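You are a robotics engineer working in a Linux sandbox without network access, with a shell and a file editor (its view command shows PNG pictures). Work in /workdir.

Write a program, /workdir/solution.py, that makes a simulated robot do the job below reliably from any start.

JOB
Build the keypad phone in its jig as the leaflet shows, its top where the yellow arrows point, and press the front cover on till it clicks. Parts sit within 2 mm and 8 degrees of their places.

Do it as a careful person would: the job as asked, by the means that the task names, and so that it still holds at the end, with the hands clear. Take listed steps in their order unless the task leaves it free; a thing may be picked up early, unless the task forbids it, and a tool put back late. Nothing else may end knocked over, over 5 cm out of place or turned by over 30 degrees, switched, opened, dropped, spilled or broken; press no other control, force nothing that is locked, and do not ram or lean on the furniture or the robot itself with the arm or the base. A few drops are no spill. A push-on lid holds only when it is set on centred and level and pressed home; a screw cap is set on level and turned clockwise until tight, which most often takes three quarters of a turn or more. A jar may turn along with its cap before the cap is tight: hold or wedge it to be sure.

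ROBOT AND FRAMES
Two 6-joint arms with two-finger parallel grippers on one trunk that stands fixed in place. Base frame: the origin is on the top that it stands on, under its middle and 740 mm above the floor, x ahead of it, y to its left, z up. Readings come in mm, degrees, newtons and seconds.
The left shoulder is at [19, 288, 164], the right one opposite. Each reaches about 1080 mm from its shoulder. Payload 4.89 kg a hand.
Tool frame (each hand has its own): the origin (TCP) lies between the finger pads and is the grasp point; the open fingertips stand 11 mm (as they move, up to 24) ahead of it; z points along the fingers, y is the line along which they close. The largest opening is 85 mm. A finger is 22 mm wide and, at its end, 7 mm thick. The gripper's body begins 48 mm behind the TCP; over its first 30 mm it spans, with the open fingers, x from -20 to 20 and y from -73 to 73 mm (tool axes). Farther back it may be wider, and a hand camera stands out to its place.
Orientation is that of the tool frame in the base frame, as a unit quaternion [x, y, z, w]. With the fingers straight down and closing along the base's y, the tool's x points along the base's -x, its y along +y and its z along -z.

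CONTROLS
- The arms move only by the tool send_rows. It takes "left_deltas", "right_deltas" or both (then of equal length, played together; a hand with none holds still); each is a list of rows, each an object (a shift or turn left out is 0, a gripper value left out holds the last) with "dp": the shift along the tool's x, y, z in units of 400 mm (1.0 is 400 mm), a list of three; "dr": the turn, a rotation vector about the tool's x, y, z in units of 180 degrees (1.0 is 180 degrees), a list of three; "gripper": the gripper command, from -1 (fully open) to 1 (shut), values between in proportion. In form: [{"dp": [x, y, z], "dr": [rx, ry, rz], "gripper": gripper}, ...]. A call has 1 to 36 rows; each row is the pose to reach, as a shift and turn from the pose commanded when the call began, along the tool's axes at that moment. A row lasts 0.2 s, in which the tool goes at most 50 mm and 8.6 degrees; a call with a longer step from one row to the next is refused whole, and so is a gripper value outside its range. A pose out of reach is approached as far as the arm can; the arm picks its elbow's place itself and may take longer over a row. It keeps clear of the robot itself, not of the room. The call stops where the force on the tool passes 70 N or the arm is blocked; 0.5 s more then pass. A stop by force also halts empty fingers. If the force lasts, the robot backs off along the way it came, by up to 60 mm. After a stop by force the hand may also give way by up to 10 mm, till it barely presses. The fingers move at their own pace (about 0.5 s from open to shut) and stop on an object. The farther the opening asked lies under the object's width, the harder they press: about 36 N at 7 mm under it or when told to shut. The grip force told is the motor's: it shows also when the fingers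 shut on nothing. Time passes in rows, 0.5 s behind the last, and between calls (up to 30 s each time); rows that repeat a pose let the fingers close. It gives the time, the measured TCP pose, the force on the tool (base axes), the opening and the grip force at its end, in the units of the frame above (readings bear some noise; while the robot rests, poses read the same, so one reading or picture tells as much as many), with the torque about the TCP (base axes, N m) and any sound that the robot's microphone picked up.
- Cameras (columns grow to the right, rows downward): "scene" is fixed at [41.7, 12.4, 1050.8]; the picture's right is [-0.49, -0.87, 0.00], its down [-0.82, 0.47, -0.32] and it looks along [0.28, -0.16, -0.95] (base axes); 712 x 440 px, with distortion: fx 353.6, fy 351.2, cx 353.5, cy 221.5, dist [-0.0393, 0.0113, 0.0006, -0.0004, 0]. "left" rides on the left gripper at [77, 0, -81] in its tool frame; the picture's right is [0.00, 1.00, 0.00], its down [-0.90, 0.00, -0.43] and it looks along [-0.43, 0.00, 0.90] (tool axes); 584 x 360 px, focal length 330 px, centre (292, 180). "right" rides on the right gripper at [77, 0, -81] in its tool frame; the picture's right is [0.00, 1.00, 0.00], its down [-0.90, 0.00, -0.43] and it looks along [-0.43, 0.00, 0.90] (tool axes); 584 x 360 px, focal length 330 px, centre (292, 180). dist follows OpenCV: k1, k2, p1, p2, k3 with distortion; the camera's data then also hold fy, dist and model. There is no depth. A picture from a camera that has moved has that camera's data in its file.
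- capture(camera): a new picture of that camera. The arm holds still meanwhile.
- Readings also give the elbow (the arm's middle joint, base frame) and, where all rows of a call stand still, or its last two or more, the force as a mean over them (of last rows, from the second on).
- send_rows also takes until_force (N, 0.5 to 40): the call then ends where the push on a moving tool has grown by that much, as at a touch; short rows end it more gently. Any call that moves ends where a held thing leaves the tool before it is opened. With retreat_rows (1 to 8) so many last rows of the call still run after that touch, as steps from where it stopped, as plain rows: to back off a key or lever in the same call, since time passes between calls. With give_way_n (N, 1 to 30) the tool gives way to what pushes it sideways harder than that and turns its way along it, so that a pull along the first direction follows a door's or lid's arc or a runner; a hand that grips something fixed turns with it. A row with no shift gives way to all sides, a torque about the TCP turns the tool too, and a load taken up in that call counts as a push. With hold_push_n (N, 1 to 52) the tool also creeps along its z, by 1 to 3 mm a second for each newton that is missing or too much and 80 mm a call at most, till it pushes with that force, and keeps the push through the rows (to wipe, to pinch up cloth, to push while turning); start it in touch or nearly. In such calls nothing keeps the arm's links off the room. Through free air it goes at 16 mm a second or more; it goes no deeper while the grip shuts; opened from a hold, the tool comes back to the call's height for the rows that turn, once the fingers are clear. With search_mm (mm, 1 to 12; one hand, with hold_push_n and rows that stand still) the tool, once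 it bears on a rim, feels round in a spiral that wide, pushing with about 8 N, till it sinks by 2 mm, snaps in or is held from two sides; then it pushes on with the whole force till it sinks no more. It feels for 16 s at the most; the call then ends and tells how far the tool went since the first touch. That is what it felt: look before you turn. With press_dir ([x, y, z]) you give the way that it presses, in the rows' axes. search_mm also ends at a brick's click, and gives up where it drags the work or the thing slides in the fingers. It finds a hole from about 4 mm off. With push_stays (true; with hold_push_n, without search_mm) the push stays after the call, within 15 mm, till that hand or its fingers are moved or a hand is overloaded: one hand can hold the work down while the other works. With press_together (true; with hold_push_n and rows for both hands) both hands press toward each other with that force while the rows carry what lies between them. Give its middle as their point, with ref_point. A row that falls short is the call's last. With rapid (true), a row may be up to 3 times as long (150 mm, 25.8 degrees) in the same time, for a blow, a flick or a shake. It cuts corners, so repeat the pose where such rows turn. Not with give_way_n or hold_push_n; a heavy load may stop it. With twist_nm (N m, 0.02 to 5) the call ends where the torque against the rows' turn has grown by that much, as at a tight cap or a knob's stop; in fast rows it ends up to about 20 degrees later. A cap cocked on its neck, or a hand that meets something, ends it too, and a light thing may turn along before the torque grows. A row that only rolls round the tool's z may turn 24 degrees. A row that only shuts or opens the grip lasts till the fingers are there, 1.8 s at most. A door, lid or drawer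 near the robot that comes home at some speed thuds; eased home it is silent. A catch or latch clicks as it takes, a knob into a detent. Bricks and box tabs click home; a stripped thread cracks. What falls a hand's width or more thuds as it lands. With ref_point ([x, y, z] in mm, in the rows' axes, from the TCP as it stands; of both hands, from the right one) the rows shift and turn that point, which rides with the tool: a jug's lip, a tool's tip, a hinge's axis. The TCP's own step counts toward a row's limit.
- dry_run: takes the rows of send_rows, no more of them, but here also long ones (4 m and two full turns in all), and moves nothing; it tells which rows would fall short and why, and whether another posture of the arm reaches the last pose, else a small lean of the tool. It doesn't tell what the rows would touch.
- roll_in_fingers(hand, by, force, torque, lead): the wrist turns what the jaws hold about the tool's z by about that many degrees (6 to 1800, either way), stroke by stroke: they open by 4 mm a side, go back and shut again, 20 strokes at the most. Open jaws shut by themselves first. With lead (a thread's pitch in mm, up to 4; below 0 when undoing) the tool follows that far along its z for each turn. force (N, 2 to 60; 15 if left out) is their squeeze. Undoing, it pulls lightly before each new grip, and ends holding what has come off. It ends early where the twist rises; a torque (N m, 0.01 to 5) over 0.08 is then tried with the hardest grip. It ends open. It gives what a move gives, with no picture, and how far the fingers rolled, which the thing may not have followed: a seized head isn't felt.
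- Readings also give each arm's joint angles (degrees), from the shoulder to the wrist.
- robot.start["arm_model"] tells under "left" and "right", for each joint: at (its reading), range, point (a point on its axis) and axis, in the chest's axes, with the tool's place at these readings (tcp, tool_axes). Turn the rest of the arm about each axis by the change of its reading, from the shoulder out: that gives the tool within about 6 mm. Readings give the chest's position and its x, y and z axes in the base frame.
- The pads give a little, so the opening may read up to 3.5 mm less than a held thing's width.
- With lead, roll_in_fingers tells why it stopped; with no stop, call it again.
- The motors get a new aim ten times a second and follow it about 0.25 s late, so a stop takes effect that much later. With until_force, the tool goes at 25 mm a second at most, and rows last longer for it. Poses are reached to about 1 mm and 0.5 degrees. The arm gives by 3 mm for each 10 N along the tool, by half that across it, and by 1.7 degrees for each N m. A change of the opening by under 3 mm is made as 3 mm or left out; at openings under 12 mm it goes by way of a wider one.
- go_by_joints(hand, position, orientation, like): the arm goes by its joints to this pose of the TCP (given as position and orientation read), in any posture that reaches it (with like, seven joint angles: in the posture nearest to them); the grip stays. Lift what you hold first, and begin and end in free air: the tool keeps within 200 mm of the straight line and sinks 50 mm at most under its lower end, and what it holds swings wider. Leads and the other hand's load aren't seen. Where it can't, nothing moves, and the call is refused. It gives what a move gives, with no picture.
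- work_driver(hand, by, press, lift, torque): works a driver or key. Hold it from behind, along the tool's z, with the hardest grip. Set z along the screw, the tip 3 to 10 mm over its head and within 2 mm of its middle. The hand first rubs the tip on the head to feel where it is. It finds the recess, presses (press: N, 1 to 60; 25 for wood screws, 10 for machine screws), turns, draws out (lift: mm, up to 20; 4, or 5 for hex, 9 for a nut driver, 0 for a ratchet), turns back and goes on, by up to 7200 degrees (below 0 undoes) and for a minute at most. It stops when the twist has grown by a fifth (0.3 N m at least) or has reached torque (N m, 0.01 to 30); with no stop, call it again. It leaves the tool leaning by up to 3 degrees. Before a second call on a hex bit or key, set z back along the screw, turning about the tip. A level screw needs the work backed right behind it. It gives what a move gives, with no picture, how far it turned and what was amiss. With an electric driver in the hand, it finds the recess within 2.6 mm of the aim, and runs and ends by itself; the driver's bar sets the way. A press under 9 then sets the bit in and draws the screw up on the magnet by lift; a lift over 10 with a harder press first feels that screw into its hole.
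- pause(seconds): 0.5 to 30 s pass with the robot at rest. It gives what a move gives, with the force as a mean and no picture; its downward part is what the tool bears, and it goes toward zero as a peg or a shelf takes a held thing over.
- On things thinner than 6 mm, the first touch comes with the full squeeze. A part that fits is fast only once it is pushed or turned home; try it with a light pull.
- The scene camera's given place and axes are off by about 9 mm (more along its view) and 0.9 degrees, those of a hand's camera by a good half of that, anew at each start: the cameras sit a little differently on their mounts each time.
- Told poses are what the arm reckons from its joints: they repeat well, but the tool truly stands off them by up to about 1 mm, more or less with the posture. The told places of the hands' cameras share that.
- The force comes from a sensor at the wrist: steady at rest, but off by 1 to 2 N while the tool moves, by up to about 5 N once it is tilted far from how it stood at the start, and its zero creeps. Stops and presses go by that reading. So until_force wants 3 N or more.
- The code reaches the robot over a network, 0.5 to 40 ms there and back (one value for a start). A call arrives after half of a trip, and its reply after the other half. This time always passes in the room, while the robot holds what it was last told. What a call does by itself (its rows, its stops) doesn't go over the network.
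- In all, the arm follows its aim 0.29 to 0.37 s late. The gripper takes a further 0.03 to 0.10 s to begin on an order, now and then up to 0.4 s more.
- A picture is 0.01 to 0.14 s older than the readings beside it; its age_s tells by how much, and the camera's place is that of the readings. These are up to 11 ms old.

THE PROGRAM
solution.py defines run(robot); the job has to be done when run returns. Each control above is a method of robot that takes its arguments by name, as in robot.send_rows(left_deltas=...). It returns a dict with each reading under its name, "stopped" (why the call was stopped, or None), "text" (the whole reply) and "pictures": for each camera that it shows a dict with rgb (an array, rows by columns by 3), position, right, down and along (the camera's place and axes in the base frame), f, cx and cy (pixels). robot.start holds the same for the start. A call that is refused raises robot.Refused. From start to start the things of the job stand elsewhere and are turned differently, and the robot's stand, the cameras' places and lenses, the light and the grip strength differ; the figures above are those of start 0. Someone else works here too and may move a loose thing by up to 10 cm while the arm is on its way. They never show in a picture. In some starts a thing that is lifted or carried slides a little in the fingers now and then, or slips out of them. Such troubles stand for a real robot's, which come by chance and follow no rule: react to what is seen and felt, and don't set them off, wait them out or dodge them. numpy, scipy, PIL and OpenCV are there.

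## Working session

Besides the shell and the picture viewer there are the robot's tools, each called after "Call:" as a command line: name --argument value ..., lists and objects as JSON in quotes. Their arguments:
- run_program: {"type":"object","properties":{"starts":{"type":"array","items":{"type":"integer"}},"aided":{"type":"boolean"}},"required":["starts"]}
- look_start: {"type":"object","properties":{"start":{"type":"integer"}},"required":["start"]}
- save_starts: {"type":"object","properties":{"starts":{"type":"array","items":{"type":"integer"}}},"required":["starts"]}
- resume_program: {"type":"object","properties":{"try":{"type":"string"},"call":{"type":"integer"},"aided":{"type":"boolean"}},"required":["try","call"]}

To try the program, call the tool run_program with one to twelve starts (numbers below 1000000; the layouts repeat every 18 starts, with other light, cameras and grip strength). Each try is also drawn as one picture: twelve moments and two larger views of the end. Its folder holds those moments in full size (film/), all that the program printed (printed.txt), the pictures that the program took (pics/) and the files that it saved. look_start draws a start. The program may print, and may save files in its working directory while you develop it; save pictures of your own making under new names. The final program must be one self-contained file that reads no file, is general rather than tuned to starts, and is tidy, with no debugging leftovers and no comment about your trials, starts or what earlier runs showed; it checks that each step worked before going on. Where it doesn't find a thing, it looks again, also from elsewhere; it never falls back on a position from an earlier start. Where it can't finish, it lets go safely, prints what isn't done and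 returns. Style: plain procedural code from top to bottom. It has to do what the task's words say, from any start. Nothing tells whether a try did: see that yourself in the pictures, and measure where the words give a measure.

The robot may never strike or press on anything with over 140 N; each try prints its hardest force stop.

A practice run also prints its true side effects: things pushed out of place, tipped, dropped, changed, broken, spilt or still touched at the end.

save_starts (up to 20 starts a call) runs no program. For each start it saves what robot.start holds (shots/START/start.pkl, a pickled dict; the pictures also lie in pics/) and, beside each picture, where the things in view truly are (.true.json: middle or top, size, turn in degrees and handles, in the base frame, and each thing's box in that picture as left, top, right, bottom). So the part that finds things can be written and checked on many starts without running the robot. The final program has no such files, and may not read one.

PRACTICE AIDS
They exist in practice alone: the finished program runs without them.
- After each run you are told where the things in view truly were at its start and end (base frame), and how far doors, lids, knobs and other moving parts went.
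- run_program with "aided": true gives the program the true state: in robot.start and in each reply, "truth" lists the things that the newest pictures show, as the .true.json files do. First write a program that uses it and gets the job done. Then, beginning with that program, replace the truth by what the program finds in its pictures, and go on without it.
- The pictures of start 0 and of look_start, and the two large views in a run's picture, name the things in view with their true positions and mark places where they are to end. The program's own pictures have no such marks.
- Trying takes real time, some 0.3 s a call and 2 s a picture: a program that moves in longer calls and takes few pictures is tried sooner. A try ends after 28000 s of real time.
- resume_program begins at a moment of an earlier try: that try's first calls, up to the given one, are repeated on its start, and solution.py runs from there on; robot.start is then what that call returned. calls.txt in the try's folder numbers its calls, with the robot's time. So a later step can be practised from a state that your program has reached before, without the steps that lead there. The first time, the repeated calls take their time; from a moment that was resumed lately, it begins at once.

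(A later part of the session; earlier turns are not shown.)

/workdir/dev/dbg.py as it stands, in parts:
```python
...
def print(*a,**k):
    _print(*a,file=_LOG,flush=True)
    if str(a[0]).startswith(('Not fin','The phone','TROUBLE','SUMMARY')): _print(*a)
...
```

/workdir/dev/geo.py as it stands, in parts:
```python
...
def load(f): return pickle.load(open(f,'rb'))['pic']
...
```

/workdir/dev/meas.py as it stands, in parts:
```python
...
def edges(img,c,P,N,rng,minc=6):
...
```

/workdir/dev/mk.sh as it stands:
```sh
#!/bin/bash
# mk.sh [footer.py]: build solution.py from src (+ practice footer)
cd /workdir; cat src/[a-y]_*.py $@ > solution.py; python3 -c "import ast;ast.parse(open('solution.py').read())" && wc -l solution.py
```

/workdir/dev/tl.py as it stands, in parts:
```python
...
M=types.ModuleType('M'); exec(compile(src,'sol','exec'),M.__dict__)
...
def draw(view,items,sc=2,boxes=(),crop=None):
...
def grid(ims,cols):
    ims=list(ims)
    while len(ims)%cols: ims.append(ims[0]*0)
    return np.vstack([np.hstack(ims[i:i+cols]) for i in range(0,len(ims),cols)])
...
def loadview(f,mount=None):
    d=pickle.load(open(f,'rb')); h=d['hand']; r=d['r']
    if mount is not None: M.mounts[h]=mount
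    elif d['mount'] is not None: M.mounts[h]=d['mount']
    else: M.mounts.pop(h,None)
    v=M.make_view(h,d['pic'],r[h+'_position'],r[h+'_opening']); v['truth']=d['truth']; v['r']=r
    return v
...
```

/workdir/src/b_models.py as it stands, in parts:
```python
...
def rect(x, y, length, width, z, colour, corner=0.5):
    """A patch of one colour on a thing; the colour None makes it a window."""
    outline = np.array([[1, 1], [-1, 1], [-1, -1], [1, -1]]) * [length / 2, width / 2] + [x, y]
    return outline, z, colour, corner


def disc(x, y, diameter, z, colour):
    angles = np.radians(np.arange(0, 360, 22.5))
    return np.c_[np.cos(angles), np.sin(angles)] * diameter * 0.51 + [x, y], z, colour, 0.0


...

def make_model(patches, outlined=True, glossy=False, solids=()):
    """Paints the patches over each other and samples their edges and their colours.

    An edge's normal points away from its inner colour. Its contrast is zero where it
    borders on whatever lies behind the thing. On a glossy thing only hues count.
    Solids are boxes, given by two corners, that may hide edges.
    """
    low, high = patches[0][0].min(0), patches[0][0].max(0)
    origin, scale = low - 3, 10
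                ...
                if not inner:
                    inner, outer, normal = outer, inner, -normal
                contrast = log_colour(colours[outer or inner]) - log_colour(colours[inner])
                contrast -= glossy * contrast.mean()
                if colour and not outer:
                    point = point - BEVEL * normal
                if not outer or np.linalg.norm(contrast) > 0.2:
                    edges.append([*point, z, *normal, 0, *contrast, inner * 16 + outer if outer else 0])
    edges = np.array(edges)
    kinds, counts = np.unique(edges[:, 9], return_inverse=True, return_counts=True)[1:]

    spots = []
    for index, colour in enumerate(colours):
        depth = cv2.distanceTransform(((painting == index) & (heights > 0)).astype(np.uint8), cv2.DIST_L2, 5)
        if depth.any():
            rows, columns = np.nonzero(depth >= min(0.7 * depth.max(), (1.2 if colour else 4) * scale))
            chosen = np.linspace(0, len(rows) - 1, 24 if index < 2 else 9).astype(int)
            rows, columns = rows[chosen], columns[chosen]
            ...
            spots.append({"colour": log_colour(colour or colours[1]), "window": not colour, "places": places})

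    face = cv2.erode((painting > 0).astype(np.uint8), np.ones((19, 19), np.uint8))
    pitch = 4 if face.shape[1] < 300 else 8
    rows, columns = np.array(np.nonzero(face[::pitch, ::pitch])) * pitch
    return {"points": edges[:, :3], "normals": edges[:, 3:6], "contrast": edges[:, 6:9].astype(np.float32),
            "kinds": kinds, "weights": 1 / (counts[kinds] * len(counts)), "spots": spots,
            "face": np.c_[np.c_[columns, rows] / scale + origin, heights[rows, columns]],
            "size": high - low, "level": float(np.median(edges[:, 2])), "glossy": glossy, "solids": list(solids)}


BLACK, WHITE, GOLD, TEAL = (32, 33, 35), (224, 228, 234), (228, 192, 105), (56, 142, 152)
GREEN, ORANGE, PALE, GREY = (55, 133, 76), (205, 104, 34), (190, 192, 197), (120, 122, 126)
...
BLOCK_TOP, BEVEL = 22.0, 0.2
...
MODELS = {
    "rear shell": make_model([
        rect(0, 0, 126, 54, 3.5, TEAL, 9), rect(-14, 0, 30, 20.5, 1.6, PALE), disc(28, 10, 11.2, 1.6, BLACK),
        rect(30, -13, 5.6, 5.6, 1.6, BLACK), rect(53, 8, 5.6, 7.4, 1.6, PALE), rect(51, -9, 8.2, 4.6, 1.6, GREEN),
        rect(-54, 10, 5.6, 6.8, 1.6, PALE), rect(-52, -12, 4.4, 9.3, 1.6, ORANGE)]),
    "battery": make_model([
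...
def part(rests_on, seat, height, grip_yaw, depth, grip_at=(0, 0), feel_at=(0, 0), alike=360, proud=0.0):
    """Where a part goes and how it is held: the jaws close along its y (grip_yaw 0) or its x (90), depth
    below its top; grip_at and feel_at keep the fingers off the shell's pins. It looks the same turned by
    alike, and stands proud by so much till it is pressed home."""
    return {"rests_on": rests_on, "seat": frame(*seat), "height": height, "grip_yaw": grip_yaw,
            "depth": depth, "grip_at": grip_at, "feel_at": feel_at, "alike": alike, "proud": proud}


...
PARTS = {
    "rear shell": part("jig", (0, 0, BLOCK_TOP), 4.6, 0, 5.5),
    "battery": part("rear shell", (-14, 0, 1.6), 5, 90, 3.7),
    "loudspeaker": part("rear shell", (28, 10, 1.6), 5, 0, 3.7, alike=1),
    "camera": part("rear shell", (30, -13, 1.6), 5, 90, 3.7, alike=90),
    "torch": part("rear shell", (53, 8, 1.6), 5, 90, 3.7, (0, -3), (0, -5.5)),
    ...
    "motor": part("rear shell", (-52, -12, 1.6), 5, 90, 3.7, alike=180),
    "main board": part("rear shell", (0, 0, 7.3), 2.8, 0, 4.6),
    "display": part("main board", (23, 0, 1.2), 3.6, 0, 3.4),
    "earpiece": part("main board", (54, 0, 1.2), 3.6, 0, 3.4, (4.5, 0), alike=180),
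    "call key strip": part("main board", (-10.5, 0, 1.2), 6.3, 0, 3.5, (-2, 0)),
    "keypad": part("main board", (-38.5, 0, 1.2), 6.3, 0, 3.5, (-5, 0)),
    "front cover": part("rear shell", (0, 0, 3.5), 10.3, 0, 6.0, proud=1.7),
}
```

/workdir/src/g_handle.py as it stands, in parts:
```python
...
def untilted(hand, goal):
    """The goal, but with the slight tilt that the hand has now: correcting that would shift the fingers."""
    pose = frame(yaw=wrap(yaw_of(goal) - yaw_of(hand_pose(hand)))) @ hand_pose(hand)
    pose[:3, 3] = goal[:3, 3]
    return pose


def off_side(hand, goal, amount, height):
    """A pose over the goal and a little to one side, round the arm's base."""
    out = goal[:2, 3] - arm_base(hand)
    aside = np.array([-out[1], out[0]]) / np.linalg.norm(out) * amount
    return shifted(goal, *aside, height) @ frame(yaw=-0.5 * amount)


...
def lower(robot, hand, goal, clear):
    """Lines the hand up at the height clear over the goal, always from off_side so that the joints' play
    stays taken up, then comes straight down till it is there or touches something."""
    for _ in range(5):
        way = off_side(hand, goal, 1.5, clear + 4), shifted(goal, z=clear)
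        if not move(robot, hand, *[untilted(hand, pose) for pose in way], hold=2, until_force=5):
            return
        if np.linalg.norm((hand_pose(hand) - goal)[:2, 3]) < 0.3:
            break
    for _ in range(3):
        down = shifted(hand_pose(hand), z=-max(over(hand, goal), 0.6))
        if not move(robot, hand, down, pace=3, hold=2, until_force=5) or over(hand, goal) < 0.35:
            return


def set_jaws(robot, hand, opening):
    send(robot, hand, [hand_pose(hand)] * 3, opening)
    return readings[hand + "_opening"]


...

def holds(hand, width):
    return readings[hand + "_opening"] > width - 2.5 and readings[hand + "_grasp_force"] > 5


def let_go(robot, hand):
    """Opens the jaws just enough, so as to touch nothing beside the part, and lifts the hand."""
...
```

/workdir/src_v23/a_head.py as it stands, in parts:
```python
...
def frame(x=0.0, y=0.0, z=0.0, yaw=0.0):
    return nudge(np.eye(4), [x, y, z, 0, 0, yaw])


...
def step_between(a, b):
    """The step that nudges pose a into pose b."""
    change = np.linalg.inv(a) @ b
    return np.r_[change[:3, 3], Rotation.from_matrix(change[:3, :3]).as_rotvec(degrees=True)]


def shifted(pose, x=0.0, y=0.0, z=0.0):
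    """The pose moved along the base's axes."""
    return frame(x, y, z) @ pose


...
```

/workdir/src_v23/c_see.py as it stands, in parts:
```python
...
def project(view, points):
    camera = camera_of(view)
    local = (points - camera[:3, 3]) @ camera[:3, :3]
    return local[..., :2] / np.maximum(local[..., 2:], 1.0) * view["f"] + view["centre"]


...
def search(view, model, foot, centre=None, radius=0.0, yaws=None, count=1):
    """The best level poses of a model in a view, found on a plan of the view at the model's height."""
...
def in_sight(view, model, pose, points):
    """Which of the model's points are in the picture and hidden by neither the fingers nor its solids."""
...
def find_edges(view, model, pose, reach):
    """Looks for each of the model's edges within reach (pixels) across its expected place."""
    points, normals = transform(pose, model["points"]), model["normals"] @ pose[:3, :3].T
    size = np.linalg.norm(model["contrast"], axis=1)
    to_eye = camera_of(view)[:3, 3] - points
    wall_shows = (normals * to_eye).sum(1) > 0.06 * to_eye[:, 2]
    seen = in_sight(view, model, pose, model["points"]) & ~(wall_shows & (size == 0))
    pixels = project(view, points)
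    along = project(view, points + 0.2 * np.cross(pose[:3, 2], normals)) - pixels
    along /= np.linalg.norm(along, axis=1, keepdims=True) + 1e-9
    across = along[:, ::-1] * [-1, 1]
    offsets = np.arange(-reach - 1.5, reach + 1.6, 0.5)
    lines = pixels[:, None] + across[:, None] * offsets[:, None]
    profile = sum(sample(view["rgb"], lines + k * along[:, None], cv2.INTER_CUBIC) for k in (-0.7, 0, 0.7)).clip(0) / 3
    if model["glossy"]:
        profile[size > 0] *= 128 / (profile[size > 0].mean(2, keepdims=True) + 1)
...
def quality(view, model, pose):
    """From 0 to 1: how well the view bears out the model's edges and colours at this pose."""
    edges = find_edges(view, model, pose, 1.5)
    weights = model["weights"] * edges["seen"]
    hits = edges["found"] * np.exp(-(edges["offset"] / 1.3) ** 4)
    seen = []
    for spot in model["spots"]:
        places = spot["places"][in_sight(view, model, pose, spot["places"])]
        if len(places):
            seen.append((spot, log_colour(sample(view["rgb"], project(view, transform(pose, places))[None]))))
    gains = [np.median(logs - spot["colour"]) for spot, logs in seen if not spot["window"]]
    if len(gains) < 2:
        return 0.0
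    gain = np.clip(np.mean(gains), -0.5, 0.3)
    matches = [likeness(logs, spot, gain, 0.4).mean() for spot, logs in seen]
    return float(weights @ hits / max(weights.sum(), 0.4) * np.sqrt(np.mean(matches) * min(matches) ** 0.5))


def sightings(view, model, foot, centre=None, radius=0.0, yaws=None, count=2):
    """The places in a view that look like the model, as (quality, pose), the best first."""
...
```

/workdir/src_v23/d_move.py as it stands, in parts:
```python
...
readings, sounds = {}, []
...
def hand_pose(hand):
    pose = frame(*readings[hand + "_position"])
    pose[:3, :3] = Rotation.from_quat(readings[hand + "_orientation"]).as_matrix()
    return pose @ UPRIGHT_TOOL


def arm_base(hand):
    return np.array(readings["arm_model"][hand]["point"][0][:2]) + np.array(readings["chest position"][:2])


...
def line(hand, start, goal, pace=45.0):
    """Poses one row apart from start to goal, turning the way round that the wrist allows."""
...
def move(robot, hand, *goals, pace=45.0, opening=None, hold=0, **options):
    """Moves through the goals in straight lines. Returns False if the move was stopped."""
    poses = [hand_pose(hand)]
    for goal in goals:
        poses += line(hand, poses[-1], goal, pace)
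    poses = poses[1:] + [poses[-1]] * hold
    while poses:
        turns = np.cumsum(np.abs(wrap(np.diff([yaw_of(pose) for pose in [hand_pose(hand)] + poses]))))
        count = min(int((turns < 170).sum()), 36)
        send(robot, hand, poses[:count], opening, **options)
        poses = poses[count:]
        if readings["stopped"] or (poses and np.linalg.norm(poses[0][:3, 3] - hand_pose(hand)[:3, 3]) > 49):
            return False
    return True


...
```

```bash
cd /workdir && grep -n -A16 -- "----------- torch" runs/025_start2/log.txt | cut -c1-240; grep -n -A32 -- "----------- earpiece" runs/025_start7/log.txt | cut -c1-240; sed -n 305,330p runs/025_start2/calls.txt | cut -c1-200
```

```text
73:[288] ----------- torch
74-[291 v62] look_at_support <-0.10 0.36 22.00 | 0.1 t0.0>  TRUE [349.0, 74.0, 16.0] 2 t0 z[13.0, 18.0]
75-[297 v65] best_fit (0.95, <348.88 73.54 13.28 | 1.9 t0.0>) 
76-[297 v63] examine torch guess <349.01 73.83 13.00 | 2.0 t0.0> -> <348.88 73.54 13.28 | 1.9 t0.0>  TRUE [349.0, 74.0, 16.0] 2 t0 z[13.0, 18.0]
77-[299 v65] reach_for (90, 0) 
78-[302 v65] feel_top torch -0.41 F [0.8, 0.1, 0.9] TRUE [349.0, 74.0, 16.0] 2 t0 z[13.0, 18.0] 
79-      refine: hand-frame shift [0.21 0.05] yaw -1.3 q 0.76
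80-[311 v66] lower err [ 0.05 -0.64  0.15] yaw -0.39 F [0.1, -0.3, 0.4] 
81-      ! call 312 {'stopped': 'stopped in row 1 (right hand): the held thing left the tool; the commanded '} ([349.   70.1  38.4]) [[0.2, -0.2, 0.7]]
82-[314 v65] pick None opening 8.1 f 0.1  TRUE [372.0, 71.0, 8.0] -24 t180 z[5.0, 10.0]
83-[320 v66] examine torch guess <348.88 73.54 13.28 | 1.9 t0.0> -> None  TRUE [372.0, 71.0, 8.0] -24 t180 z[5.0, 10.0]
84-[338 v74] best_fit (0.34, <346.38 173.44 12.64 | -177.7 t0.0>) 
85-[338 v71] examine torch guess <340.10 167.80 25.00 | -167.6 t0.0> -> None  TRUE [372.0, 71.0, 8.0] -24 t180 z[5.0, 10.0]
86-[338 v68] look_around None  TRUE [372.0, 71.0, 8.0] -24 t180 z[5.0, 10.0]
87-[344 v74] examine torch guess <349.01 73.83 13.00 | 2.0 t0.0> -> None  TRUE [372.0, 71.0, 8.0] -24 t180 z[5.0, 10.0]
88-[354 v79] best_fit (0.30, <346.34 173.59 12.65 | 179.3 t0.0>) 
89-[354 v76] examine torch guess <345.61 173.76 13.00 | -176.1 t0.0> -> None  TRUE [372.0, 71.0, 8.0] -24 t180 z[5.0, 10.0]
179:[541] ----------- earpiece
180-[544 v113] look_at_support <-0.60 -0.62 29.30 | -0.3 t0.0> 
181-[550 v116] best_fit (0.85, <255.29 -355.91 12.85 | -8.0 t0.0>) 
182-[550 v114] examine earpiece guess <255.08 -355.55 13.00 | -8.4 t0.0> -> <255.29 -355.91 12.85 | -8.0 t0.0>  TRUE [257.0, -356.0, 15.0] -8 t0 z[13.0, 17.0]
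183-[552 v116] reach_for (0, 0) 
184-[555 v116] feel_top earpiece 0.01 F [-1.0, -0.2, 0.6] TRUE [257.0, -356.0, 15.0] -8 t0 z[13.0, 17.0] 
185-      refine: hand-frame shift [0.12 0.12] yaw 0.4 q 0.75
186-[564 v117] lower err [ 0.62  0.41 -0.46] yaw 0.06 F [-0.3, 0.7, -0.4] 
187-[565 v116] pick <-4.91 0.00 -24.14 | 0.0 t0.1> opening 14.0 f 22.5  TRUE [257.0, -355.0, 15.0] -8 t2 z[13.0, 17.0]
188-[569 v119] has_slid False (0.00, 1.00) opening 14.0 at <326.11 -49.88 44.75 | -1.6 t0.2> TRUE [327.0, -50.0, 47.0] -2 t2 z[45.0, 49.0] 
189-[575 v119] lower err [ 0.04 -0.8   1.77] yaw 0.04 F [-0.7, 0.4, 0.2] 
190-[580 v119] feel_top earpiece 0.77 F [-0.4, -0.2, 1.8] TRUE [325.0, -51.0, 33.0] 0 t7 z[30.0, 36.0] 
191-[581 v119] press_home earpiece False 
192-[587 v121] best_fit (0.78, <324.27 -50.89 31.70 | 4.0 t0.0>) 
193-[587 v119] examine earpiece guess <324.30 -51.26 30.50 | -0.4 t0.0> -> <324.27 -50.89 31.70 | 4.0 t0.0>  TRUE [325.0, -51.0, 33.0] 0 t7 z[31.0, 36.0]
194-[592 v121] feel_top earpiece 0.97 F [-0.3, 1.0, 0.5] TRUE [326.0, -51.0, 33.0] 0 t7 z[30.0, 36.0] 
195-[598 v121] feel_top earpiece 0.67 F [0.5, 0.2, 1.0] TRUE [326.0, -52.0, 33.0] -3 t6 z[30.0, 36.0] 
196-[599 v121] press_home earpiece True 
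197-[605 v123] best_fit (0.77, <324.52 -51.88 31.89 | 0.6 t0.0>) 
198-[605 v121] examine earpiece guess <324.30 -51.26 30.50 | -0.4 t0.0> -> <324.52 -51.88 31.89 | 0.6 t0.0>  TRUE [326.0, -52.0, 33.0] -3 t7 z[31.0, 36.0]
199-[605 v123] note_placed earpiece err [ 0.22 -0.61  1.39  0.    0.    0.97] 
200-[605 v113] fit_part =========== earpiece done  TRUE [326.0, -52.0, 33.0] -3 t7 z[31.0, 36.0]
201-[605] ----------- call key strip
202-[608 v123] look_at_support <-0.24 0.34 29.30 | -0.3 t0.0>  TRUE [182.0, -346.0, 16.0] -8 t0 z[13.0, 19.0]
203-[623 v126] best_fit (0.75, <180.86 -345.49 13.14 | -7.9 t0.0>) 
204-[623 v124] examine call key strip guess <178.12 -346.37 10.00 | -7.5 t0.0> -> <180.86 -345.49 13.14 | -7.9 t0.0>  TRUE [182.0, -346.0, 16.0] -8 t0 z[13.0, 19.0]
205-[627 v126] reach_for (180, 0) 
206-[630 v126] feel_top call key strip -0.05 F [-0.1, 0.5, 0.3] TRUE [182.0, -346.0, 16.0] -8 t0 z[13.0, 20.0] 
207-      refine: hand-frame shift [-0.33  0.33] yaw 0.4 q 0.64
208-[638 v127] lower err [0.26 0.1  0.13] yaw -0.39 F [-0.3, 0.8, -0.4] 
209-[639 v126] pick <-1.65 -0.00 -26.52 | -180.0 t0.2> opening 34.8 f 20.3  TRUE [182.0, -346.0, 16.0] -8 t0 z[13.0, 19.0]
210-[643 v129] has_slid False (0.00, 0.92) opening 34.8 at <261.08 -49.57 45.68 | -1.4 t0.4> TRUE [262.0, -49.0, 49.0] -1 t1 z[46.0, 53.0] 
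211-[646 v129] lower err [-0.02  0.05 -0.01] yaw -0.25 F [-0.4, -0.1, -0.7] 
305 355.9 s capture
306 357.4 s send_rows
307 358.9 s send_rows
308 360.3 s send_rows
309 361.8 s send_rows
310 363.3 s send_rows
311 364.8 s send_rows
312 365.8 s send_rows
313 367.1 s send_rows
314 368.4 s send_rows
315 368.4 s dry_run
316 369.8 s send_rows
317 369.8 s capture
318 369.9 s dry_run
319 371.6 s send_rows
320 371.6 s capture
321 371.6 s dry_run
322 375.3 s send_rows
323 375.3 s capture
324 375.4 s dry_run
325 377.0 s send_rows
326 377.0 s capture
327 377.1 s dry_run
328 380.7 s send_rows
329 380.7 s capture
330 382.6 s dry_run
```

```bash
cd /workdir && cp -r src src_v25 && cat > dev/p10.py <<'E'

def run(robot):
    readings.update(robot.start)
    hand='right'
    def tr(r):
        return [(t['centre'],t['yaw'],t['tilt']) for t in r.get('truth') or [] if 'torch' in t['name']]
    r=robot.capture(camera=hand); print(tr(r), readings[hand+'_position'], readings[hand+'_opening'])
    for op in (13,9.5,4):
        set_jaws(robot,hand,op); r=robot.capture(camera=hand)
        print(op,tr(r),readings[hand+'_opening'],readings[hand+'_grasp_force'],readings[hand+'_force'],readings['stopped'])
E
dev/mk.sh dev/p10.py
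```

```text
1069 solution.py
```

Call:
resume_program --try "runs/025_start2" --call 311 --aided true

```text
start 2: the program ran to its end; ended at 369 s after 7 calls; force stops 0; side effects: bar torch is still touched; picture: runs/026_start2/film.png
truly, at the start (base frame, mm): rear shell middle [256.0, 26.0, 19.0], turned -88.0 degrees; flat battery middle [221.0, 195.0, 16.0], turned -88.0 degrees; round loudspeaker middle [285.0, 222.0, 16.0], turned -88.0 degrees; square camera middle [286.0, 177.0, 16.0], turned -88.0 degrees; torch lamp middle [349.0, 74.0, 16.0], turned -88.0 degrees; headphone socket middle [348.0, 124.0, 16.0], turned -88.0 degrees; charging socket middle [346.0, 173.0, 16.0], turned -88.0 degrees; vibration motor middle [345.0, 223.0, 16.0], turned -88.0 degrees; main board middle [253.0, 106.0, 14.0], turned -88.0 degrees; display middle [233.0, -340.0, 15.0], turned -83.0 degrees; earpiece middle [315.0, -392.0, 15.0], turned -83.0 degrees; call key strip middle [241.0, -401.0, 16.0], turned -83.0 degrees; number keypad middle [308.0, -330.0, 16.0], turned -83.0 degrees; front cover middle [261.0, -233.0, 10.0], turned 85.0 degrees; leaflet middle [567.0, -58.0, 133.0], turned -96.0 degrees; parts board middle [285.0, -315.0, 7.0], turned -83.0 degrees
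truly, at the end (base frame, mm): rear shell middle [322.0, -100.0, 28.0], turned -90.0 degrees; flat battery middle [308.0, -99.0, 26.0], turned -90.0 degrees; round loudspeaker middle [350.0, -90.0, 26.0], turned -89.0 degrees; square camera middle [352.0, -113.0, 26.0], turned -90.0 degrees; torch lamp middle [349.0, 74.0, 17.0], turned -91.0 degrees; headphone socket middle [348.0, 124.0, 16.0], turned -88.0 degrees; charging socket middle [346.0, 174.0, 16.0], turned -88.0 degrees; vibration motor middle [345.0, 223.0, 16.0], turned -88.0 degrees; main board middle [253.0, 106.0, 14.0], turned -88.0 degrees; display middle [233.0, -340.0, 15.0], turned -83.0 degrees; number keypad middle [308.0, -330.0, 16.0], turned -83.0 degrees; front cover middle [261.0, -233.0, 10.0], turned 85.0 degrees; parts board middle [278.0, 116.0, 7.0], turned -88.0 degrees; leaflet middle [567.0, -58.0, 133.0], turned -96.0 degrees; parts board middle [285.0, -315.0, 7.0], turned -83.0 degrees
[([349.0, 74.0, 16.0], -88.0, 0)] [349.0, 70.2, 38.8] 17.9
13 [([349.0, 74.0, 16.0], -88.0, 0)] 12.9 0.0 [0.4, -0.3, 0.5] None
9.5 [([349.0, 74.0, 16.0], -88.0, 0)] 10.1 0.2 [0.4, -0.5, 0.2] None
4 [([349.0, 74.0, 17.0], -91.0, 1)] 9.2 21.3 [0.2, -0.2, 0.8] None
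```

```bash
cd /workdir && cat > dev/p10.py <<'E'

def run(robot):
    readings.update(robot.start)
    hand='right'
    def tr(r):
        return [(t['centre'],t['yaw'],t['tilt']) for t in r.get('truth') or [] if 'torch' in t['name']]
    for op in (4,):
        set_jaws(robot,hand,op); r=robot.capture(camera=hand)
        print(op,tr(r),readings[hand+'_opening'],readings[hand+'_grasp_force'],readings[hand+'_force'],readings['stopped'])
E
dev/mk.sh dev/p10.py; cd dev; python3 - <<'E'
from tl import *
v=loadview('/workdir/runs/025_start2/v065_pick-torch.pkl')
cv2.imwrite('/tmp/a.png',draw(v,[],sc=5,crop=(np.array([349,74,18.]),600)))
E
```

```text
1068 solution.py
```

Call:
resume_program --try "runs/025_start2" --call 311 --aided true

```text
start 2: the program ran to its end; ended at 366 s after 2 calls; force stops 0; side effects: none; picture: runs/027_start2/film.png
truly, at the start (base frame, mm): rear shell middle [256.0, 26.0, 19.0], turned -88.0 degrees; flat battery middle [221.0, 195.0, 16.0], turned -88.0 degrees; round loudspeaker middle [285.0, 222.0, 16.0], turned -88.0 degrees; square camera middle [286.0, 177.0, 16.0], turned -88.0 degrees; torch lamp middle [349.0, 74.0, 16.0], turned -88.0 degrees; headphone socket middle [348.0, 124.0, 16.0], turned -88.0 degrees; charging socket middle [346.0, 173.0, 16.0], turned -88.0 degrees; vibration motor middle [345.0, 223.0, 16.0], turned -88.0 degrees; main board middle [253.0, 106.0, 14.0], turned -88.0 degrees; display middle [233.0, -340.0, 15.0], turned -83.0 degrees; earpiece middle [315.0, -392.0, 15.0], turned -83.0 degrees; call key strip middle [241.0, -401.0, 16.0], turned -83.0 degrees; number keypad middle [308.0, -330.0, 16.0], turned -83.0 degrees; front cover middle [261.0, -233.0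, 10.0], turned 85.0 degrees; leaflet middle [567.0, -58.0, 133.0], turned -96.0 degrees; parts board middle [285.0, -315.0, 7.0], turned -83.0 degrees
truly, at the end (base frame, mm): rear shell middle [322.0, -100.0, 28.0], turned -90.0 degrees; flat battery middle [308.0, -99.0, 26.0], turned -90.0 degrees; round loudspeaker middle [350.0, -90.0, 26.0], turned -89.0 degrees; square camera middle [352.0, -113.0, 26.0], turned -90.0 degrees; torch lamp middle [372.0, 71.0, 8.0], turned -114.0 degrees; headphone socket middle [348.0, 124.0, 16.0], turned -88.0 degrees; charging socket middle [346.0, 174.0, 16.0], turned -88.0 degrees; vibration motor middle [345.0, 223.0, 16.0], turned -88.0 degrees; main board middle [253.0, 106.0, 14.0], turned -88.0 degrees; display middle [233.0, -340.0, 15.0], turned -83.0 degrees; call key strip middle [241.0, -401.0, 16.0], turned -83.0 degrees; number keypad middle [308.0, -330.0, 16.0], turned -83.0 degrees; front cover middle [261.0, -233.0, 10.0], turned 85.0 degrees; parts board middle [278.0, 116.0, 7.0], turned -88.0 degrees; leaflet middle [567.0, -58.0, 133.0], turned -96.0 degrees; parts board middle [285.0, -315.0, 7.0], turned -83.0 degrees
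4 [([372.0, 71.0, 8.0], -114.0, 180)] 3.9 0.0 [-0.2, -0.1, 0.6] stopped in row 1 (right hand): the held thing left the tool; the commanded pose is now the measured one
```

View /tmp/a.png

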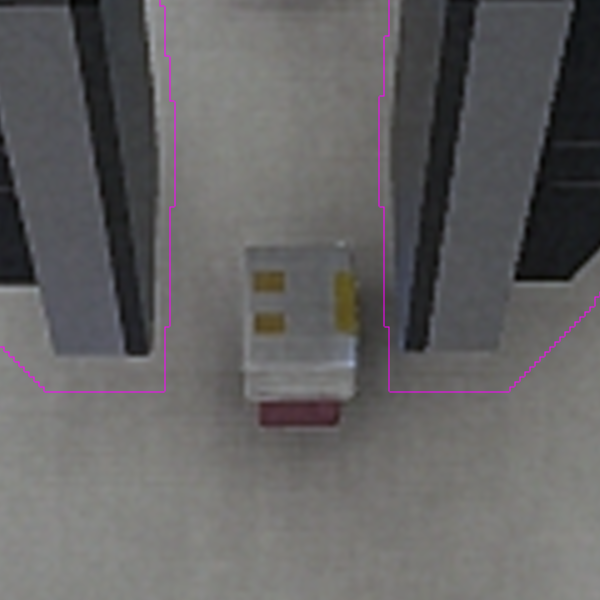

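```bash
cd /workdir && python3 - <<'E'
import glob,re,numpy as np
np.set_printoptions(precision=2,suppress=True,linewidth=200)
R=[]
for run in sorted(glob.glob('runs/02[2-5]*')):
    L=open(run+'/log.txt').read().split('\n'); prev='';pc=0
    for l in L:
        m=re.match(r'\[(\d+) v\d+\] (\w+) (.*)',l)
        if not m: continue
        if m[2]=='lower':
            e=[float(x) for x in re.search(r'err \[(.*?)\]',l)[1].split()]
            R.append((prev=='has_slid',int(m[1])-pc,*e,float(re.search(r'yaw (\S+)',l)[1])))
        prev=m[2]; pc=int(m[1])
R=np.array(R)
for k in (0,1):
    r=R[R[:,0]==k]; d=np.hypot(r[:,2],r[:,3])
    print(k,len(r),'xy pct',np.percentile(d,[50,75,90,97,100]),'mean',r[:,2:].mean(0),'std',r[:,2:].std(0))
    for n in sorted(set(r[:,1])): print('   calls',n,(r[:,1]==n).sum(),np.percentile(d[r[:,1]==n],[50,90,100]))
E
```

```text
0 277 xy pct [0.34 0.47 0.72 0.86 4.86] mean [ 0.   -0.03 -0.01 -0.02] std [0.31 0.41 0.85 0.23]
   calls 3.0 1 [0.3 0.3 0.3]
   calls 4.0 1 [0.4 0.4 0.4]
   calls 5.0 52 [0.28 0.44 0.62]
   calls 6.0 45 [0.25 0.39 0.5 ]
   calls 7.0 37 [0.27 0.48 0.61]
   calls 8.0 26 [0.33 0.49 0.86]
   calls 9.0 93 [0.47 0.78 4.86]
   calls 10.0 21 [0.52 0.87 0.98]
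   calls 11.0 1 [0.77 0.77 0.77]
1 243 xy pct [0.39 0.58 0.75 1.03 1.46] mean [ 0.12 -0.06  1.43 -0.03] std [0.34 0.35 0.9  0.22]
   calls 1.0 1 [1.19 1.19 1.19]
   calls 2.0 39 [0.29 0.55 0.71]
   calls 3.0 30 [0.3  0.5  0.62]
   calls 4.0 33 [0.37 0.82 1.24]
   calls 5.0 24 [0.37 0.68 0.74]
   calls 6.0 79 [0.47 0.81 1.09]
   calls 7.0 11 [0.47 0.92 1.24]
   calls 8.0 26 [0.52 0.88 1.46]
```

```bash
cd /workdir && cat > dev/p10.py <<'E'

def run(robot):
    np.set_printoptions(precision=2,suppress=True,linewidth=200)
    readings.update(robot.start)
    hand='right'
    def tr(r):
        return [(t['centre'],t['yaw'],t['tilt']) for t in r.get('truth') or [] if 'torch' in t['name']]
    for op in (10.5,4):
        set_jaws(robot,hand,op); r=robot.capture(camera=hand)
        print(op,tr(r),readings[hand+'_opening'],readings[hand+'_grasp_force'],readings[hand+'_force'],readings['stopped'])
    set_jaws(robot,hand,18)
    start=hand_pose(hand)
    for goal in (shifted(start,z=30),frame(300,-50,70),frame(240,200,70,90)):
      move(robot,hand,off_side(hand,goal,2.4,14),hold=3)
      for mode in (0,1):
        aim=goal; out=[]
        for _ in range(7):
            way = off_side(hand, aim, 1.5, 9), shifted(aim, z=5)
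            move(robot, hand, *[untilted(hand, pose) for pose in way], hold=2, until_force=5)
            e=(hand_pose(hand)-goal)[:2,3]; out.append('%.1f,%.1f'%tuple(e))
            if mode: aim=shifted(aim,*-0.7*e)
        print(mode,' '.join(out))
E
dev/mk.sh dev/p10.py; python3 - <<'E'
import pickle
s=pickle.load(open('/workdir/shots/0/start.pkl','rb')); print([k for k in s])
E
```

```text
1081 solution.py
['stopped', 'text', 'time', 'left_position', 'left_orientation', 'left_force', 'left_torque', 'left_opening', 'left_grasp_force', 'left_joint angles', 'left_elbow', 'right_position', 'right_orientation', 'right_force', 'right_torque', 'right_opening', 'right_grasp_force', 'right_joint angles', 'right_elbow', 'chest position', 'chest axes', 'pictures', 'arm_model']
```

Call:
resume_program --try "runs/025_start2" --call 311 --aided true

```text
start 2: the program ran to its end; ended at 440 s after 50 calls; force stops 0; side effects: none; picture: runs/028_start2/film.png
truly, at the start (base frame, mm): rear shell middle [256.0, 26.0, 19.0], turned -88.0 degrees; flat battery middle [221.0, 195.0, 16.0], turned -88.0 degrees; round loudspeaker middle [285.0, 222.0, 16.0], turned -88.0 degrees; square camera middle [286.0, 177.0, 16.0], turned -88.0 degrees; torch lamp middle [349.0, 74.0, 16.0], turned -88.0 degrees; headphone socket middle [348.0, 124.0, 16.0], turned -88.0 degrees; charging socket middle [346.0, 173.0, 16.0], turned -88.0 degrees; vibration motor middle [345.0, 223.0, 16.0], turned -88.0 degrees; main board middle [253.0, 106.0, 14.0], turned -88.0 degrees; display middle [233.0, -340.0, 15.0], turned -83.0 degrees; earpiece middle [315.0, -392.0, 15.0], turned -83.0 degrees; call key strip middle [241.0, -401.0, 16.0], turned -83.0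 degrees; number keypad middle [308.0, -330.0, 16.0], turned -83.0 degrees; front cover middle [261.0, -233.0, 10.0], turned 85.0 degrees; leaflet middle [567.0, -58.0, 133.0], turned -96.0 degrees; parts board middle [285.0, -315.0, 7.0], turned -83.0 degrees
truly, at the end (base frame, mm): rear shell middle [322.0, -100.0, 28.0], turned -90.0 degrees; flat battery middle [308.0, -99.0, 26.0], turned -90.0 degrees; headphone socket middle [348.0, 124.0, 16.0], turned -88.0 degrees; charging socket middle [346.0, 174.0, 16.0], turned -88.0 degrees; vibration motor middle [345.0, 223.0, 16.0], turned -88.0 degrees; main board middle [253.0, 106.0, 14.0], turned -88.0 degrees; display middle [233.0, -340.0, 15.0], turned -83.0 degrees; call key strip middle [241.0, -401.0, 16.0], turned -83.0 degrees; number keypad middle [308.0, -330.0, 16.0], turned -83.0 degrees; front cover middle [261.0, -233.0, 10.0], turned 85.0 degrees; parts board middle [278.0, 116.0, 7.0], turned -88.0 degrees; leaflet middle [567.0, -58.0, 133.0], turned -96.0 degrees
10.5 [([349.0, 74.0, 16.0], -88.0, 0)] 10.9 0.1 [0.2, -0.5, 0.7] None
4 [([349.0, 74.0, 16.0], -91.0, 0)] 9.2 20.1 [0.4, -0.4, 0.7] None
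0 -0.7,0.0 0.2,-0.2 -0.3,0.5 0.2,0.4 0.0,-0.4 0.0,-0.1 0.2,-0.1
1 -0.4,0.1 0.8,0.1 -0.4,-0.2 -0.1,-0.5 0.4,0.5 -0.2,0.5 -0.4,-1.1
0 -0.2,-0.2 0.2,-0.5 0.3,0.4 -0.6,0.3 0.3,-0.5 0.4,0.3 -0.4,-0.4
1 -0.2,0.8 0.4,-1.1 0.2,0.2 -0.8,0.5 0.0,-0.7 0.6,0.4 -0.4,-0.6
0 -0.3,0.1 -0.1,0.1 0.3,0.0 0.4,0.0 -0.5,0.3 0.5,-0.2 -0.4,0.3
1 0.2,0.0 -0.3,0.3 -0.2,-0.8 0.4,0.0 -0.4,0.4 0.5,0.2 -0.4,0.3
```

```bash
cd /workdir && cat > dev/p10.py <<'E'

def run(robot):
    np.set_printoptions(precision=2,suppress=True,linewidth=200)
    readings.update(robot.start)
    hand='right'
    start=hand_pose(hand)
    for mode in (0,0.6,'small','near'):
      E=[]
      for goal in (shifted(start,z=30),frame(300,-50,70),frame(240,200,70,90)):
        move(robot,hand,off_side(hand,goal,2.4,14),hold=3)
        aim=goal; out=[]
        for k in range(12):
            way = off_side(hand, aim, 1.5, 9), shifted(aim, z=5)
            if mode=='small' and k%4: way=way[1:]
            if mode=='near': way=off_side(hand,aim,1.5,5),way[1]
            move(robot, hand, *[untilted(hand, pose) for pose in way], hold=2, until_force=5)
            e=(hand_pose(hand)-goal)[:2,3]; out.append('%.1f,%.1f'%tuple(e)); E.append(np.linalg.norm(e))
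            if mode==0.6: aim=shifted(goal,*0.6*e)
        if mode=='small': print(mode,' '.join(out))
      print(mode,np.percentile(E,[25,50,75,100]),np.mean(np.array(E)<0.3))
E
dev/mk.sh dev/p10.py
```

```text
1079 solution.py
```

Call:
resume_program --try "runs/025_start2" --call 305

```text
start 2: the program ran to its end; ended at 601 s after 156 calls; force stops 0; side effects: none; picture: runs/029_start2/film.png
truly, at the start (base frame, mm): rear shell middle [256.0, 26.0, 19.0], turned -88.0 degrees; flat battery middle [221.0, 195.0, 16.0], turned -88.0 degrees; round loudspeaker middle [285.0, 222.0, 16.0], turned -88.0 degrees; square camera middle [286.0, 177.0, 16.0], turned -88.0 degrees; torch lamp middle [349.0, 74.0, 16.0], turned -88.0 degrees; headphone socket middle [348.0, 124.0, 16.0], turned -88.0 degrees; charging socket middle [346.0, 173.0, 16.0], turned -88.0 degrees; vibration motor middle [345.0, 223.0, 16.0], turned -88.0 degrees; main board middle [253.0, 106.0, 14.0], turned -88.0 degrees; display middle [233.0, -340.0, 15.0], turned -83.0 degrees; earpiece middle [315.0, -392.0, 15.0], turned -83.0 degrees; call key strip middle [241.0, -401.0, 16.0], turned -83.0 degrees; number keypad middle [308.0, -330.0, 16.0], turned -83.0 degrees; front cover middle [261.0, -233.0, 10.0], turned 85.0 degrees; leaflet middle [567.0, -58.0, 133.0], turned -96.0 degrees; parts board middle [285.0, -315.0, 7.0], turned -83.0 degrees
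truly, at the end (base frame, mm): rear shell middle [322.0, -100.0, 28.0], turned -90.0 degrees; flat battery middle [308.0, -99.0, 26.0], turned -90.0 degrees; headphone socket middle [348.0, 124.0, 16.0], turned -88.0 degrees; charging socket middle [346.0, 174.0, 16.0], turned -88.0 degrees; vibration motor middle [345.0, 223.0, 16.0], turned -88.0 degrees; main board middle [253.0, 106.0, 14.0], turned -88.0 degrees; front cover middle [261.0, -233.0, 10.0], turned 85.0 degrees; parts board middle [278.0, 116.0, 7.0], turned -88.0 degrees; leaflet middle [567.0, -58.0, 133.0], turned -96.0 degrees
0 [0.27 0.36 0.52 1.3 ] 0.3611111111111111
0.6 [0.22 0.34 0.44 0.76] 0.3611111111111111
small 0.3,0.4 0.3,0.4 0.1,-0.9 -0.5,0.2 0.0,0.0 0.0,0.0 0.0,0.1 0.0,0.1 0.4,0.2 0.4,0.2 -0.9,-0.6 -0.1,0.3
small 0.4,-0.3 0.3,-0.3 -0.6,1.0 0.1,-0.2 0.2,-0.2 0.2,-0.2 -0.7,-0.1 0.0,-0.1 0.3,0.8 0.2,-0.3 0.2,-0.3 0.2,-0.3
small 0.3,0.6 0.1,-0.2 0.1,-0.2 0.1,-0.2 -0.4,0.7 0.5,-0.4 -0.5,-0.2 -0.5,-0.2 0.7,0.8 -0.4,0.0 0.2,-0.3 0.2,-0.3
small [0.27 0.41 0.56 1.17] 0.3055555555555556
near [0.3  0.5  0.63 1.1 ] 0.2777777777777778
```

```bash
cd /workdir && python3 - <<'E'
import re
def sub(f,a,b):
    s=open('src/'+f).read(); assert s.count(a)==1,(f,a,s.count(a)); open('src/'+f,'w').write(s.replace(a,b))
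# move: go on after a spurious stop
sub('d_move.py','''    poses = poses[1:] + [poses[-1]] * hold
    while poses:''','''    poses, empty = poses[1:] + [poses[-1]] * hold, not holds(hand, 6)
    while poses:''')
sub('d_move.py','''        poses = poses[count:]
        if readings["stopped"] or (poses and np.linalg.norm(poses[0][:3, 3] - hand_pose(hand)[:3, 3]) > 49):
            return False
''','''        # Empty fingers that draw away from what they have touched are stopped as if they had lost it.
        if empty and "left the tool" in str(readings["stopped"]):
            done = np.argmin([np.linalg.norm(step_between(hand_pose(hand), pose)) for pose in poses[:count]])
            poses = line(hand, hand_pose(hand), poses[done], pace) + poses[done + 1:]
            empty = False
            continue
        poses = poses[count:]
        if readings["stopped"] or (poses and np.linalg.norm(poses[0][:3, 3] - hand_pose(hand)[:3, 3]) > 49):
            return False
''')
sub('g_handle.py','''def holds(hand, width):
    return readings[hand + "_opening"] > width - 2.5 and readings[hand + "_grasp_force"] > 5


''','')
sub('d_move.py','''def arm_base(hand):''','''def holds(hand, width):
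    return readings[hand + "_opening"] > width - 2.5 and readings[hand + "_grasp_force"] > 5


def arm_base(hand):''')
sub('g_handle.py','''    for _ in range(5):
        way = off_side(hand, goal, 1.5, clear + 4), shifted(goal, z=clear)
        if not move(robot, hand, *[untilted(hand, pose) for pose in way], hold=2, until_force=5):
            return
        if np.linalg.norm((hand_pose(hand) - goal)[:2, 3]) < 0.3:
            break
''','''    miss = np.zeros(2)
    for allowed in np.arange(0.28, 0.5, 0.02):
        aim = shifted(goal, *0.5 * miss)  # Each miss is partly chance, so only half of it is made up for.
        way = off_side(hand, aim, 1.5, clear + 4), shifted(aim, z=clear)
        if not move(robot, hand, *[untilted(hand, pose) for pose in way], hold=2, until_force=5):
            return
        miss = (hand_pose(hand) - goal)[:2, 3]
        if np.linalg.norm(miss) < allowed:
            break
''')
E
python3 - <<'E'
import json,glob,numpy as np
for s in range(18):
    T={}
    for f in glob.glob(f'/workdir/shots/{s}/pics/*.true.json'):
        d=json.load(open(f)); d=d if isinstance(d,list) else d.get('things',d)
        for t in d: T[t['name']]=t
    print(s,[(k,T[k].get('centre'),T[k].get('yaw'),T[k].get('size')) for k in ('leaflet','rear shell') if k in T])
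E
```

```text
0 [('leaflet', [590.0, -148.0, 133.0], -89.0, [420.0, 193.0, 265.0]), ('rear shell', [263.0, 45.0, 19.0], -83.0, [54.0, 126.0, 11.0])]
1 [('leaflet', [548.0, 18.0, 133.0], -91.0, [420.0, 193.0, 265.0]), ('rear shell', [261.0, 66.0, 19.0], -60.0, [54.0, 126.0, 11.0])]
2 [('leaflet', [567.0, -58.0, 133.0], -96.0, [420.0, 193.0, 265.0]), ('rear shell', [256.0, 26.0, 19.0], -88.0, [54.0, 126.0, 11.0])]
3 [('leaflet', [585.0, -29.0, 133.0], -99.0, [420.0, 193.0, 265.0]), ('rear shell', [210.0, 144.0, 19.0], -98.0, [54.0, 126.0, 11.0])]
4 [('leaflet', [543.0, -141.0, 133.0], -93.0, [420.0, 193.0, 265.0]), ('rear shell', [221.0, 86.0, 19.0], -78.0, [54.0, 126.0, 11.0])]
5 [('leaflet', [571.0, -69.0, 133.0], -91.0, [420.0, 193.0, 265.0]), ('rear shell', [214.0, 119.0, 19.0], -84.0, [54.0, 126.0, 11.0])]
6 [('leaflet', [583.0, -147.0, 133.0], -95.0, [420.0, 193.0, 265.0]), ('rear shell', [195.0, 9.0, 19.0], -87.0, [54.0, 126.0, 11.0])]
7 [('leaflet', [510.0, -180.0, 133.0], -93.0, [420.0, 193.0, 265.0]), ('rear shell', [256.0, 100.0, 19.0], -65.0, [54.0, 126.0, 11.0])]
8 [('leaflet', [581.0, -203.0, 133.0], -90.0, [420.0, 193.0, 265.0]), ('rear shell', [299.0, 24.0, 19.0], -91.0, [54.0, 126.0, 11.0])]
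9 [('leaflet', [479.0, 104.0, 133.0], -84.0, [420.0, 193.0, 265.0]), ('rear shell', [95.0, 121.0, 19.0], -87.0, [54.0, 126.0, 11.0])]
10 [('leaflet', [576.0, 14.0, 133.0], -96.0, [420.0, 193.0, 265.0]), ('rear shell', [280.0, 118.0, 19.0], -95.0, [54.0, 126.0, 11.0])]
11 [('leaflet', [592.0, -65.0, 133.0], -80.0, [420.0, 193.0, 265.0]), ('rear shell', [262.0, 169.0, 19.0], -87.0, [54.0, 126.0, 11.0])]
12 [('leaflet', [613.0, -24.0, 133.0], -86.0, [420.0, 193.0, 265.0]), ('rear shell', [294.0, 75.0, 19.0], -96.0, [54.0, 126.0, 11.0])]
13 [('leaflet', [576.0, -104.0, 133.0], -105.0, [420.0, 193.0, 265.0]), ('rear shell', [245.0, 34.0, 19.0], -64.0, [54.0, 126.0, 11.0])]
14 [('leaflet', [603.0, -146.0, 133.0], -84.0, [420.0, 193.0, 265.0]), ('rear shell', [189.0, 68.0, 19.0], -104.0, [54.0, 126.0, 11.0])]
15 [('leaflet', [539.0, 68.0, 133.0], -88.0, [420.0, 193.0, 265.0]), ('rear shell', [258.0, 105.0, 19.0], -83.0, [54.0, 126.0, 11.0])]
16 [('leaflet', [581.0, 8.0, 133.0], -80.0, [420.0, 193.0, 265.0]), ('rear shell', [266.0, 57.0, 19.0], -91.0, [54.0, 126.0, 11.0])]
17 [('leaflet', [579.0, 28.0, 133.0], -90.0, [420.0, 193.0, 265.0]), ('rear shell', [238.0, 150.0, 19.0], -115.0, [54.0, 126.0, 11.0])]
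```

```bash
cd /workdir && python3 - <<'E'
def sub(f,a,b):
    s=open('src/'+f).read(); assert s.count(a)==1,(f,a,s.count(a)); open('src/'+f,'w').write(s.replace(a,b))
sub('b_models.py','(0, 0, BLOCK_TOP), 4.6, 0, 5.5)','(0, 0, BLOCK_TOP), 4.8, 0, 5.5)')
sub('b_models.py','(0, 0, 7.3), 2.8, 0, 4.6)','(0, 0, 7.3), 2.6, 0, 4.6)')
sub('b_models.py','(23, 0, 1.2), 3.6, 0, 3.4)','(23, 0, 1.2), 3.4, 0, 3.2)')
sub('b_models.py','(54, 0, 1.2), 3.6, 0, 3.4,','(54, 0, 1.2), 3.3, 0, 3.1,')
sub('b_models.py','proud=1.7)','proud=1.5)')
s=open('src/b_models.py').read().rstrip('\n')+'\n'
s+='''ORDER = list(PARTS)


def add_postures(name, colour):
    """Adds the part as it looks on its back or on a side, as a plain box, and returns the names of these postures."""
    (short, long), height = sorted(MODELS[name]["size"]), PARTS[name]["height"]
    boxes = {(height, short, long): "end", (height, long, short): "side", (short, long, height): "back"}
    postures = []
    for (length, width, top), side in boxes.items():
        if top < 15:
            postures.append(f"{name} on its {side}")
            outline = disc(0, 0, width, top, colour) if PARTS[name]["alike"] == 1 else rect(0, 0, length, width, top, colour, 1)
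            MODELS[postures[-1]] = make_model([outline], plain=True)
            PARTS[postures[-1]] = part(None, (), top, 0, min(top - 0.5, 4.5), alike=180)
    return postures


POSTURES = {name: add_postures(name, colour) for name, colour in (
    ("loudspeaker", BLACK), ("camera", BLACK), ("torch", WHITE), ("headphone socket", GREEN), ("charging socket", PALE),
    ("motor", ORANGE), ("earpiece", PALE), ("call key strip", (70, 72, 76)))}


'''
open('src/b_models.py','w').write(s)
sub('b_models.py','def make_model(patches, outlined=True, glossy=False, solids=()):','def make_model(patches, outlined=True, glossy=False, plain=False, solids=()):')
sub('b_models.py','''    edges = np.array(edges)
''','''    edges = np.array(edges + [[x, y, 0, *rest] for x, y, _, *rest in edges if plain])
''')
sub('b_models.py','''"level": float(np.median(edges[:, 2])), "glossy": glossy,''','''"level": float(np.median(edges[edges[:, 2] > 0, 2])), "glossy": glossy, "plain": plain,''')
sub('c_see.py','''    wall_shows = (normals * to_eye).sum(1) > 0.06 * to_eye[:, 2]
    seen = in_sight(view, model, pose, model["points"]) & ~(wall_shows & (size == 0))
''','''    wall = (normals * to_eye).sum(1) / to_eye[:, 2]
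    clear = np.where(model["points"][:, 2] == 0, wall > 0.25, (wall < 0.06) | (size > 0) | model["plain"])
    seen = in_sight(view, model, pose, model["points"]) & clear
''')
sub('c_see.py','if len(gains) < 2:','if len(gains) < min(2, len(model["spots"])):')
E
cd dev && cat > t23.py <<'E'
from tl import *
for run,rng,name,true in (('025_start2',range(66,85),'torch',(372,71)),('025_start27',range(70,95),'camera',(218,69))):
  for i in rng:
    f=glob.glob(f'/workdir/runs/{run}/v{i:03d}*')[0]; v=loadview(f)
    p=M.project(v,np.array([*true,7.]))
    if not (20<p[0]<564 and 20<p[1]<340): continue
    out=[]
    t=time.time()
    for sh in M.POSTURES[name]:
        h=M.sightings(v,M.MODELS[sh],8,count=3)
        out.append(sh[-4:]+' '+' '.join('%.2f%s'%(q,'*' if np.linalg.norm(P[:2,3]-true)<9 else '') for q,P in h))
    print(run,i,'z%.0f'%v['pose'][2,3],p.astype(int),v['free'][int(p[1]),int(p[0])],' | '.join(out),'%.1fs'%(time.time()-t))
E
python3 t23.py
```

```text
025_start2 66 z67 [166 188] 1  end 0.75 0.69 0.43 | side 0.60* 0.52 0.46 | back 0.99* 0.67 0.31 0.3s
025_start2 67 z68 [317 186] 1  end 0.78 0.76 0.71 | side 0.60* 0.46 0.41 | back 0.90* 0.56 0.46 0.3s
025_start2 68 z95 [234 207] 1  end 0.96 0.85 0.52 | side 0.66 0.66* 0.66 | back 0.97* 0.78 0.74 0.4s
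025_start2 69 z95 [337 205] 1  end 0.82 0.69 0.66 | side 0.72 0.61 0.61 | back 0.98* 0.72 0.58 0.4s
025_start2 70 z95 [247 166] 1  end 0.73 0.70 0.61 | side 0.70 0.66 0.58 | back 0.99* 0.78 0.29 0.3s
025_start2 71 z75 [252 331] 1  end 0.80 0.68 0.55 | side 0.79 0.69* 0.68 | back 0.99* 0.74 0.52 0.3s
025_start2 72 z75 [365 332] 1  end 0.85 0.74 0.22 | side 0.81 0.67 0.59 | back 0.95* 0.80 0.41* 0.3s
025_start2 74 z68 [167 186] 1  end 0.74 0.66 0.58 | side 0.66* 0.55 0.55 | back 0.97* 0.69 0.32 0.3s
025_start2 75 z68 [315 187] 1  end 0.62 0.58 0.49 | side 0.53 0.47 0.41 | back 0.94* 0.64 0.41 0.3s
025_start2 81 z105 [250 222] 1  end 0.71 0.67 0.64 | side 0.75 0.69 0.47 | back 0.94* 0.74 0.48 0.4s
025_start2 82 z105 [ 45 223] 1  end 0.71 0.71 0.52 | side 0.53 0.52* 0.51 | back 0.99* 0.52 0.47 0.4s
025_start2 84 z105 [249  54] 1  end 0.72 0.68 0.63 | side 0.69 0.57 0.54 | back 0.99* 0.87 0.46 0.4s
025_start27 70 z68 [ 30 173] 1 side 0.84 0.77 0.59 | back 0.80* 0.66 0.64 0.2s
025_start27 71 z68 [184 174] 1 side 0.81 0.77* 0.69 | back 0.90* 0.82 0.54 0.2s
025_start27 72 z95 [216 290] 1 side 0.81 0.77 0.75 | back 0.88* 0.77 0.75 0.2s
025_start27 73 z95 [309 292] 1 side 0.81 0.78 0.71 | back 0.87* 0.70 0.66 0.2s
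025_start27 74 z95 [132 153] 1 side 0.81 0.76 0.49 | back 0.86* 0.77 0.61 0.2s
025_start27 77 z105 [343  57] 1 side 0.94* 0.88* 0.54 | back 0.92* 0.50 0.39 0.2s
025_start27 78 z105 [79 59] 1 side 0.84* 0.73 0.45 | back 0.91* 0.59 0.37 0.3s
025_start27 89 z96 [359 172] 1 side 0.88 0.87 0.80 | back 0.86* 0.48 0.48 0.2s
025_start27 90 z95 [472 173] 1 side 0.81 0.72 0.60 | back 0.91* 0.77 0.64 0.2s
025_start27 91 z96 [281  40] 1 side 0.85 0.82 0.73 | back 0.95* 0.66 0.65 0.2s
025_start27 92 z95 [344 317] 1 side 0.77 0.73 0.73 | back 0.85 0.81 0.76 0.2s
025_start27 93 z95 [432 317] 0 side 0.87 0.85 0.64 | back 0.88 0.79 0.73 0.2s
025_start27 94 z95 [523  42] 1 side 0.79 0.76 0.75 | back 0.88* 0.80 0.66 0.2s
```

```bash
cd /workdir/dev && cat > t24.py <<'E'
from tl import *
ims=[]
for run,rng,name,true in (('025_start2',(66,68,72,84),'torch',(372,71)),('025_start27',(70,71,89,92),'camera',(218,69))):
  for i in rng:
    f=glob.glob(f'/workdir/runs/{run}/v{i:03d}*')[0]; v=loadview(f)
    H=sorted([(q,sh,P) for sh in M.POSTURES[name] for q,P in M.sightings(v,M.MODELS[sh],8,count=3)],key=lambda h:-h[0])
    for q,sh,P in H[:4]:
        im=draw(v,[(M.MODELS[sh],P)],sc=3,crop=(P[:3,3],150)); cv2.putText(im,'%s %.2f'%(sh[-4:],q),(2,12),0,0.45,(0,255,255),1); ims.append(im)
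cv2.imwrite('/tmp/a.png',grid(ims,8))
E
python3 t24.py
```

```text
(no output)
```

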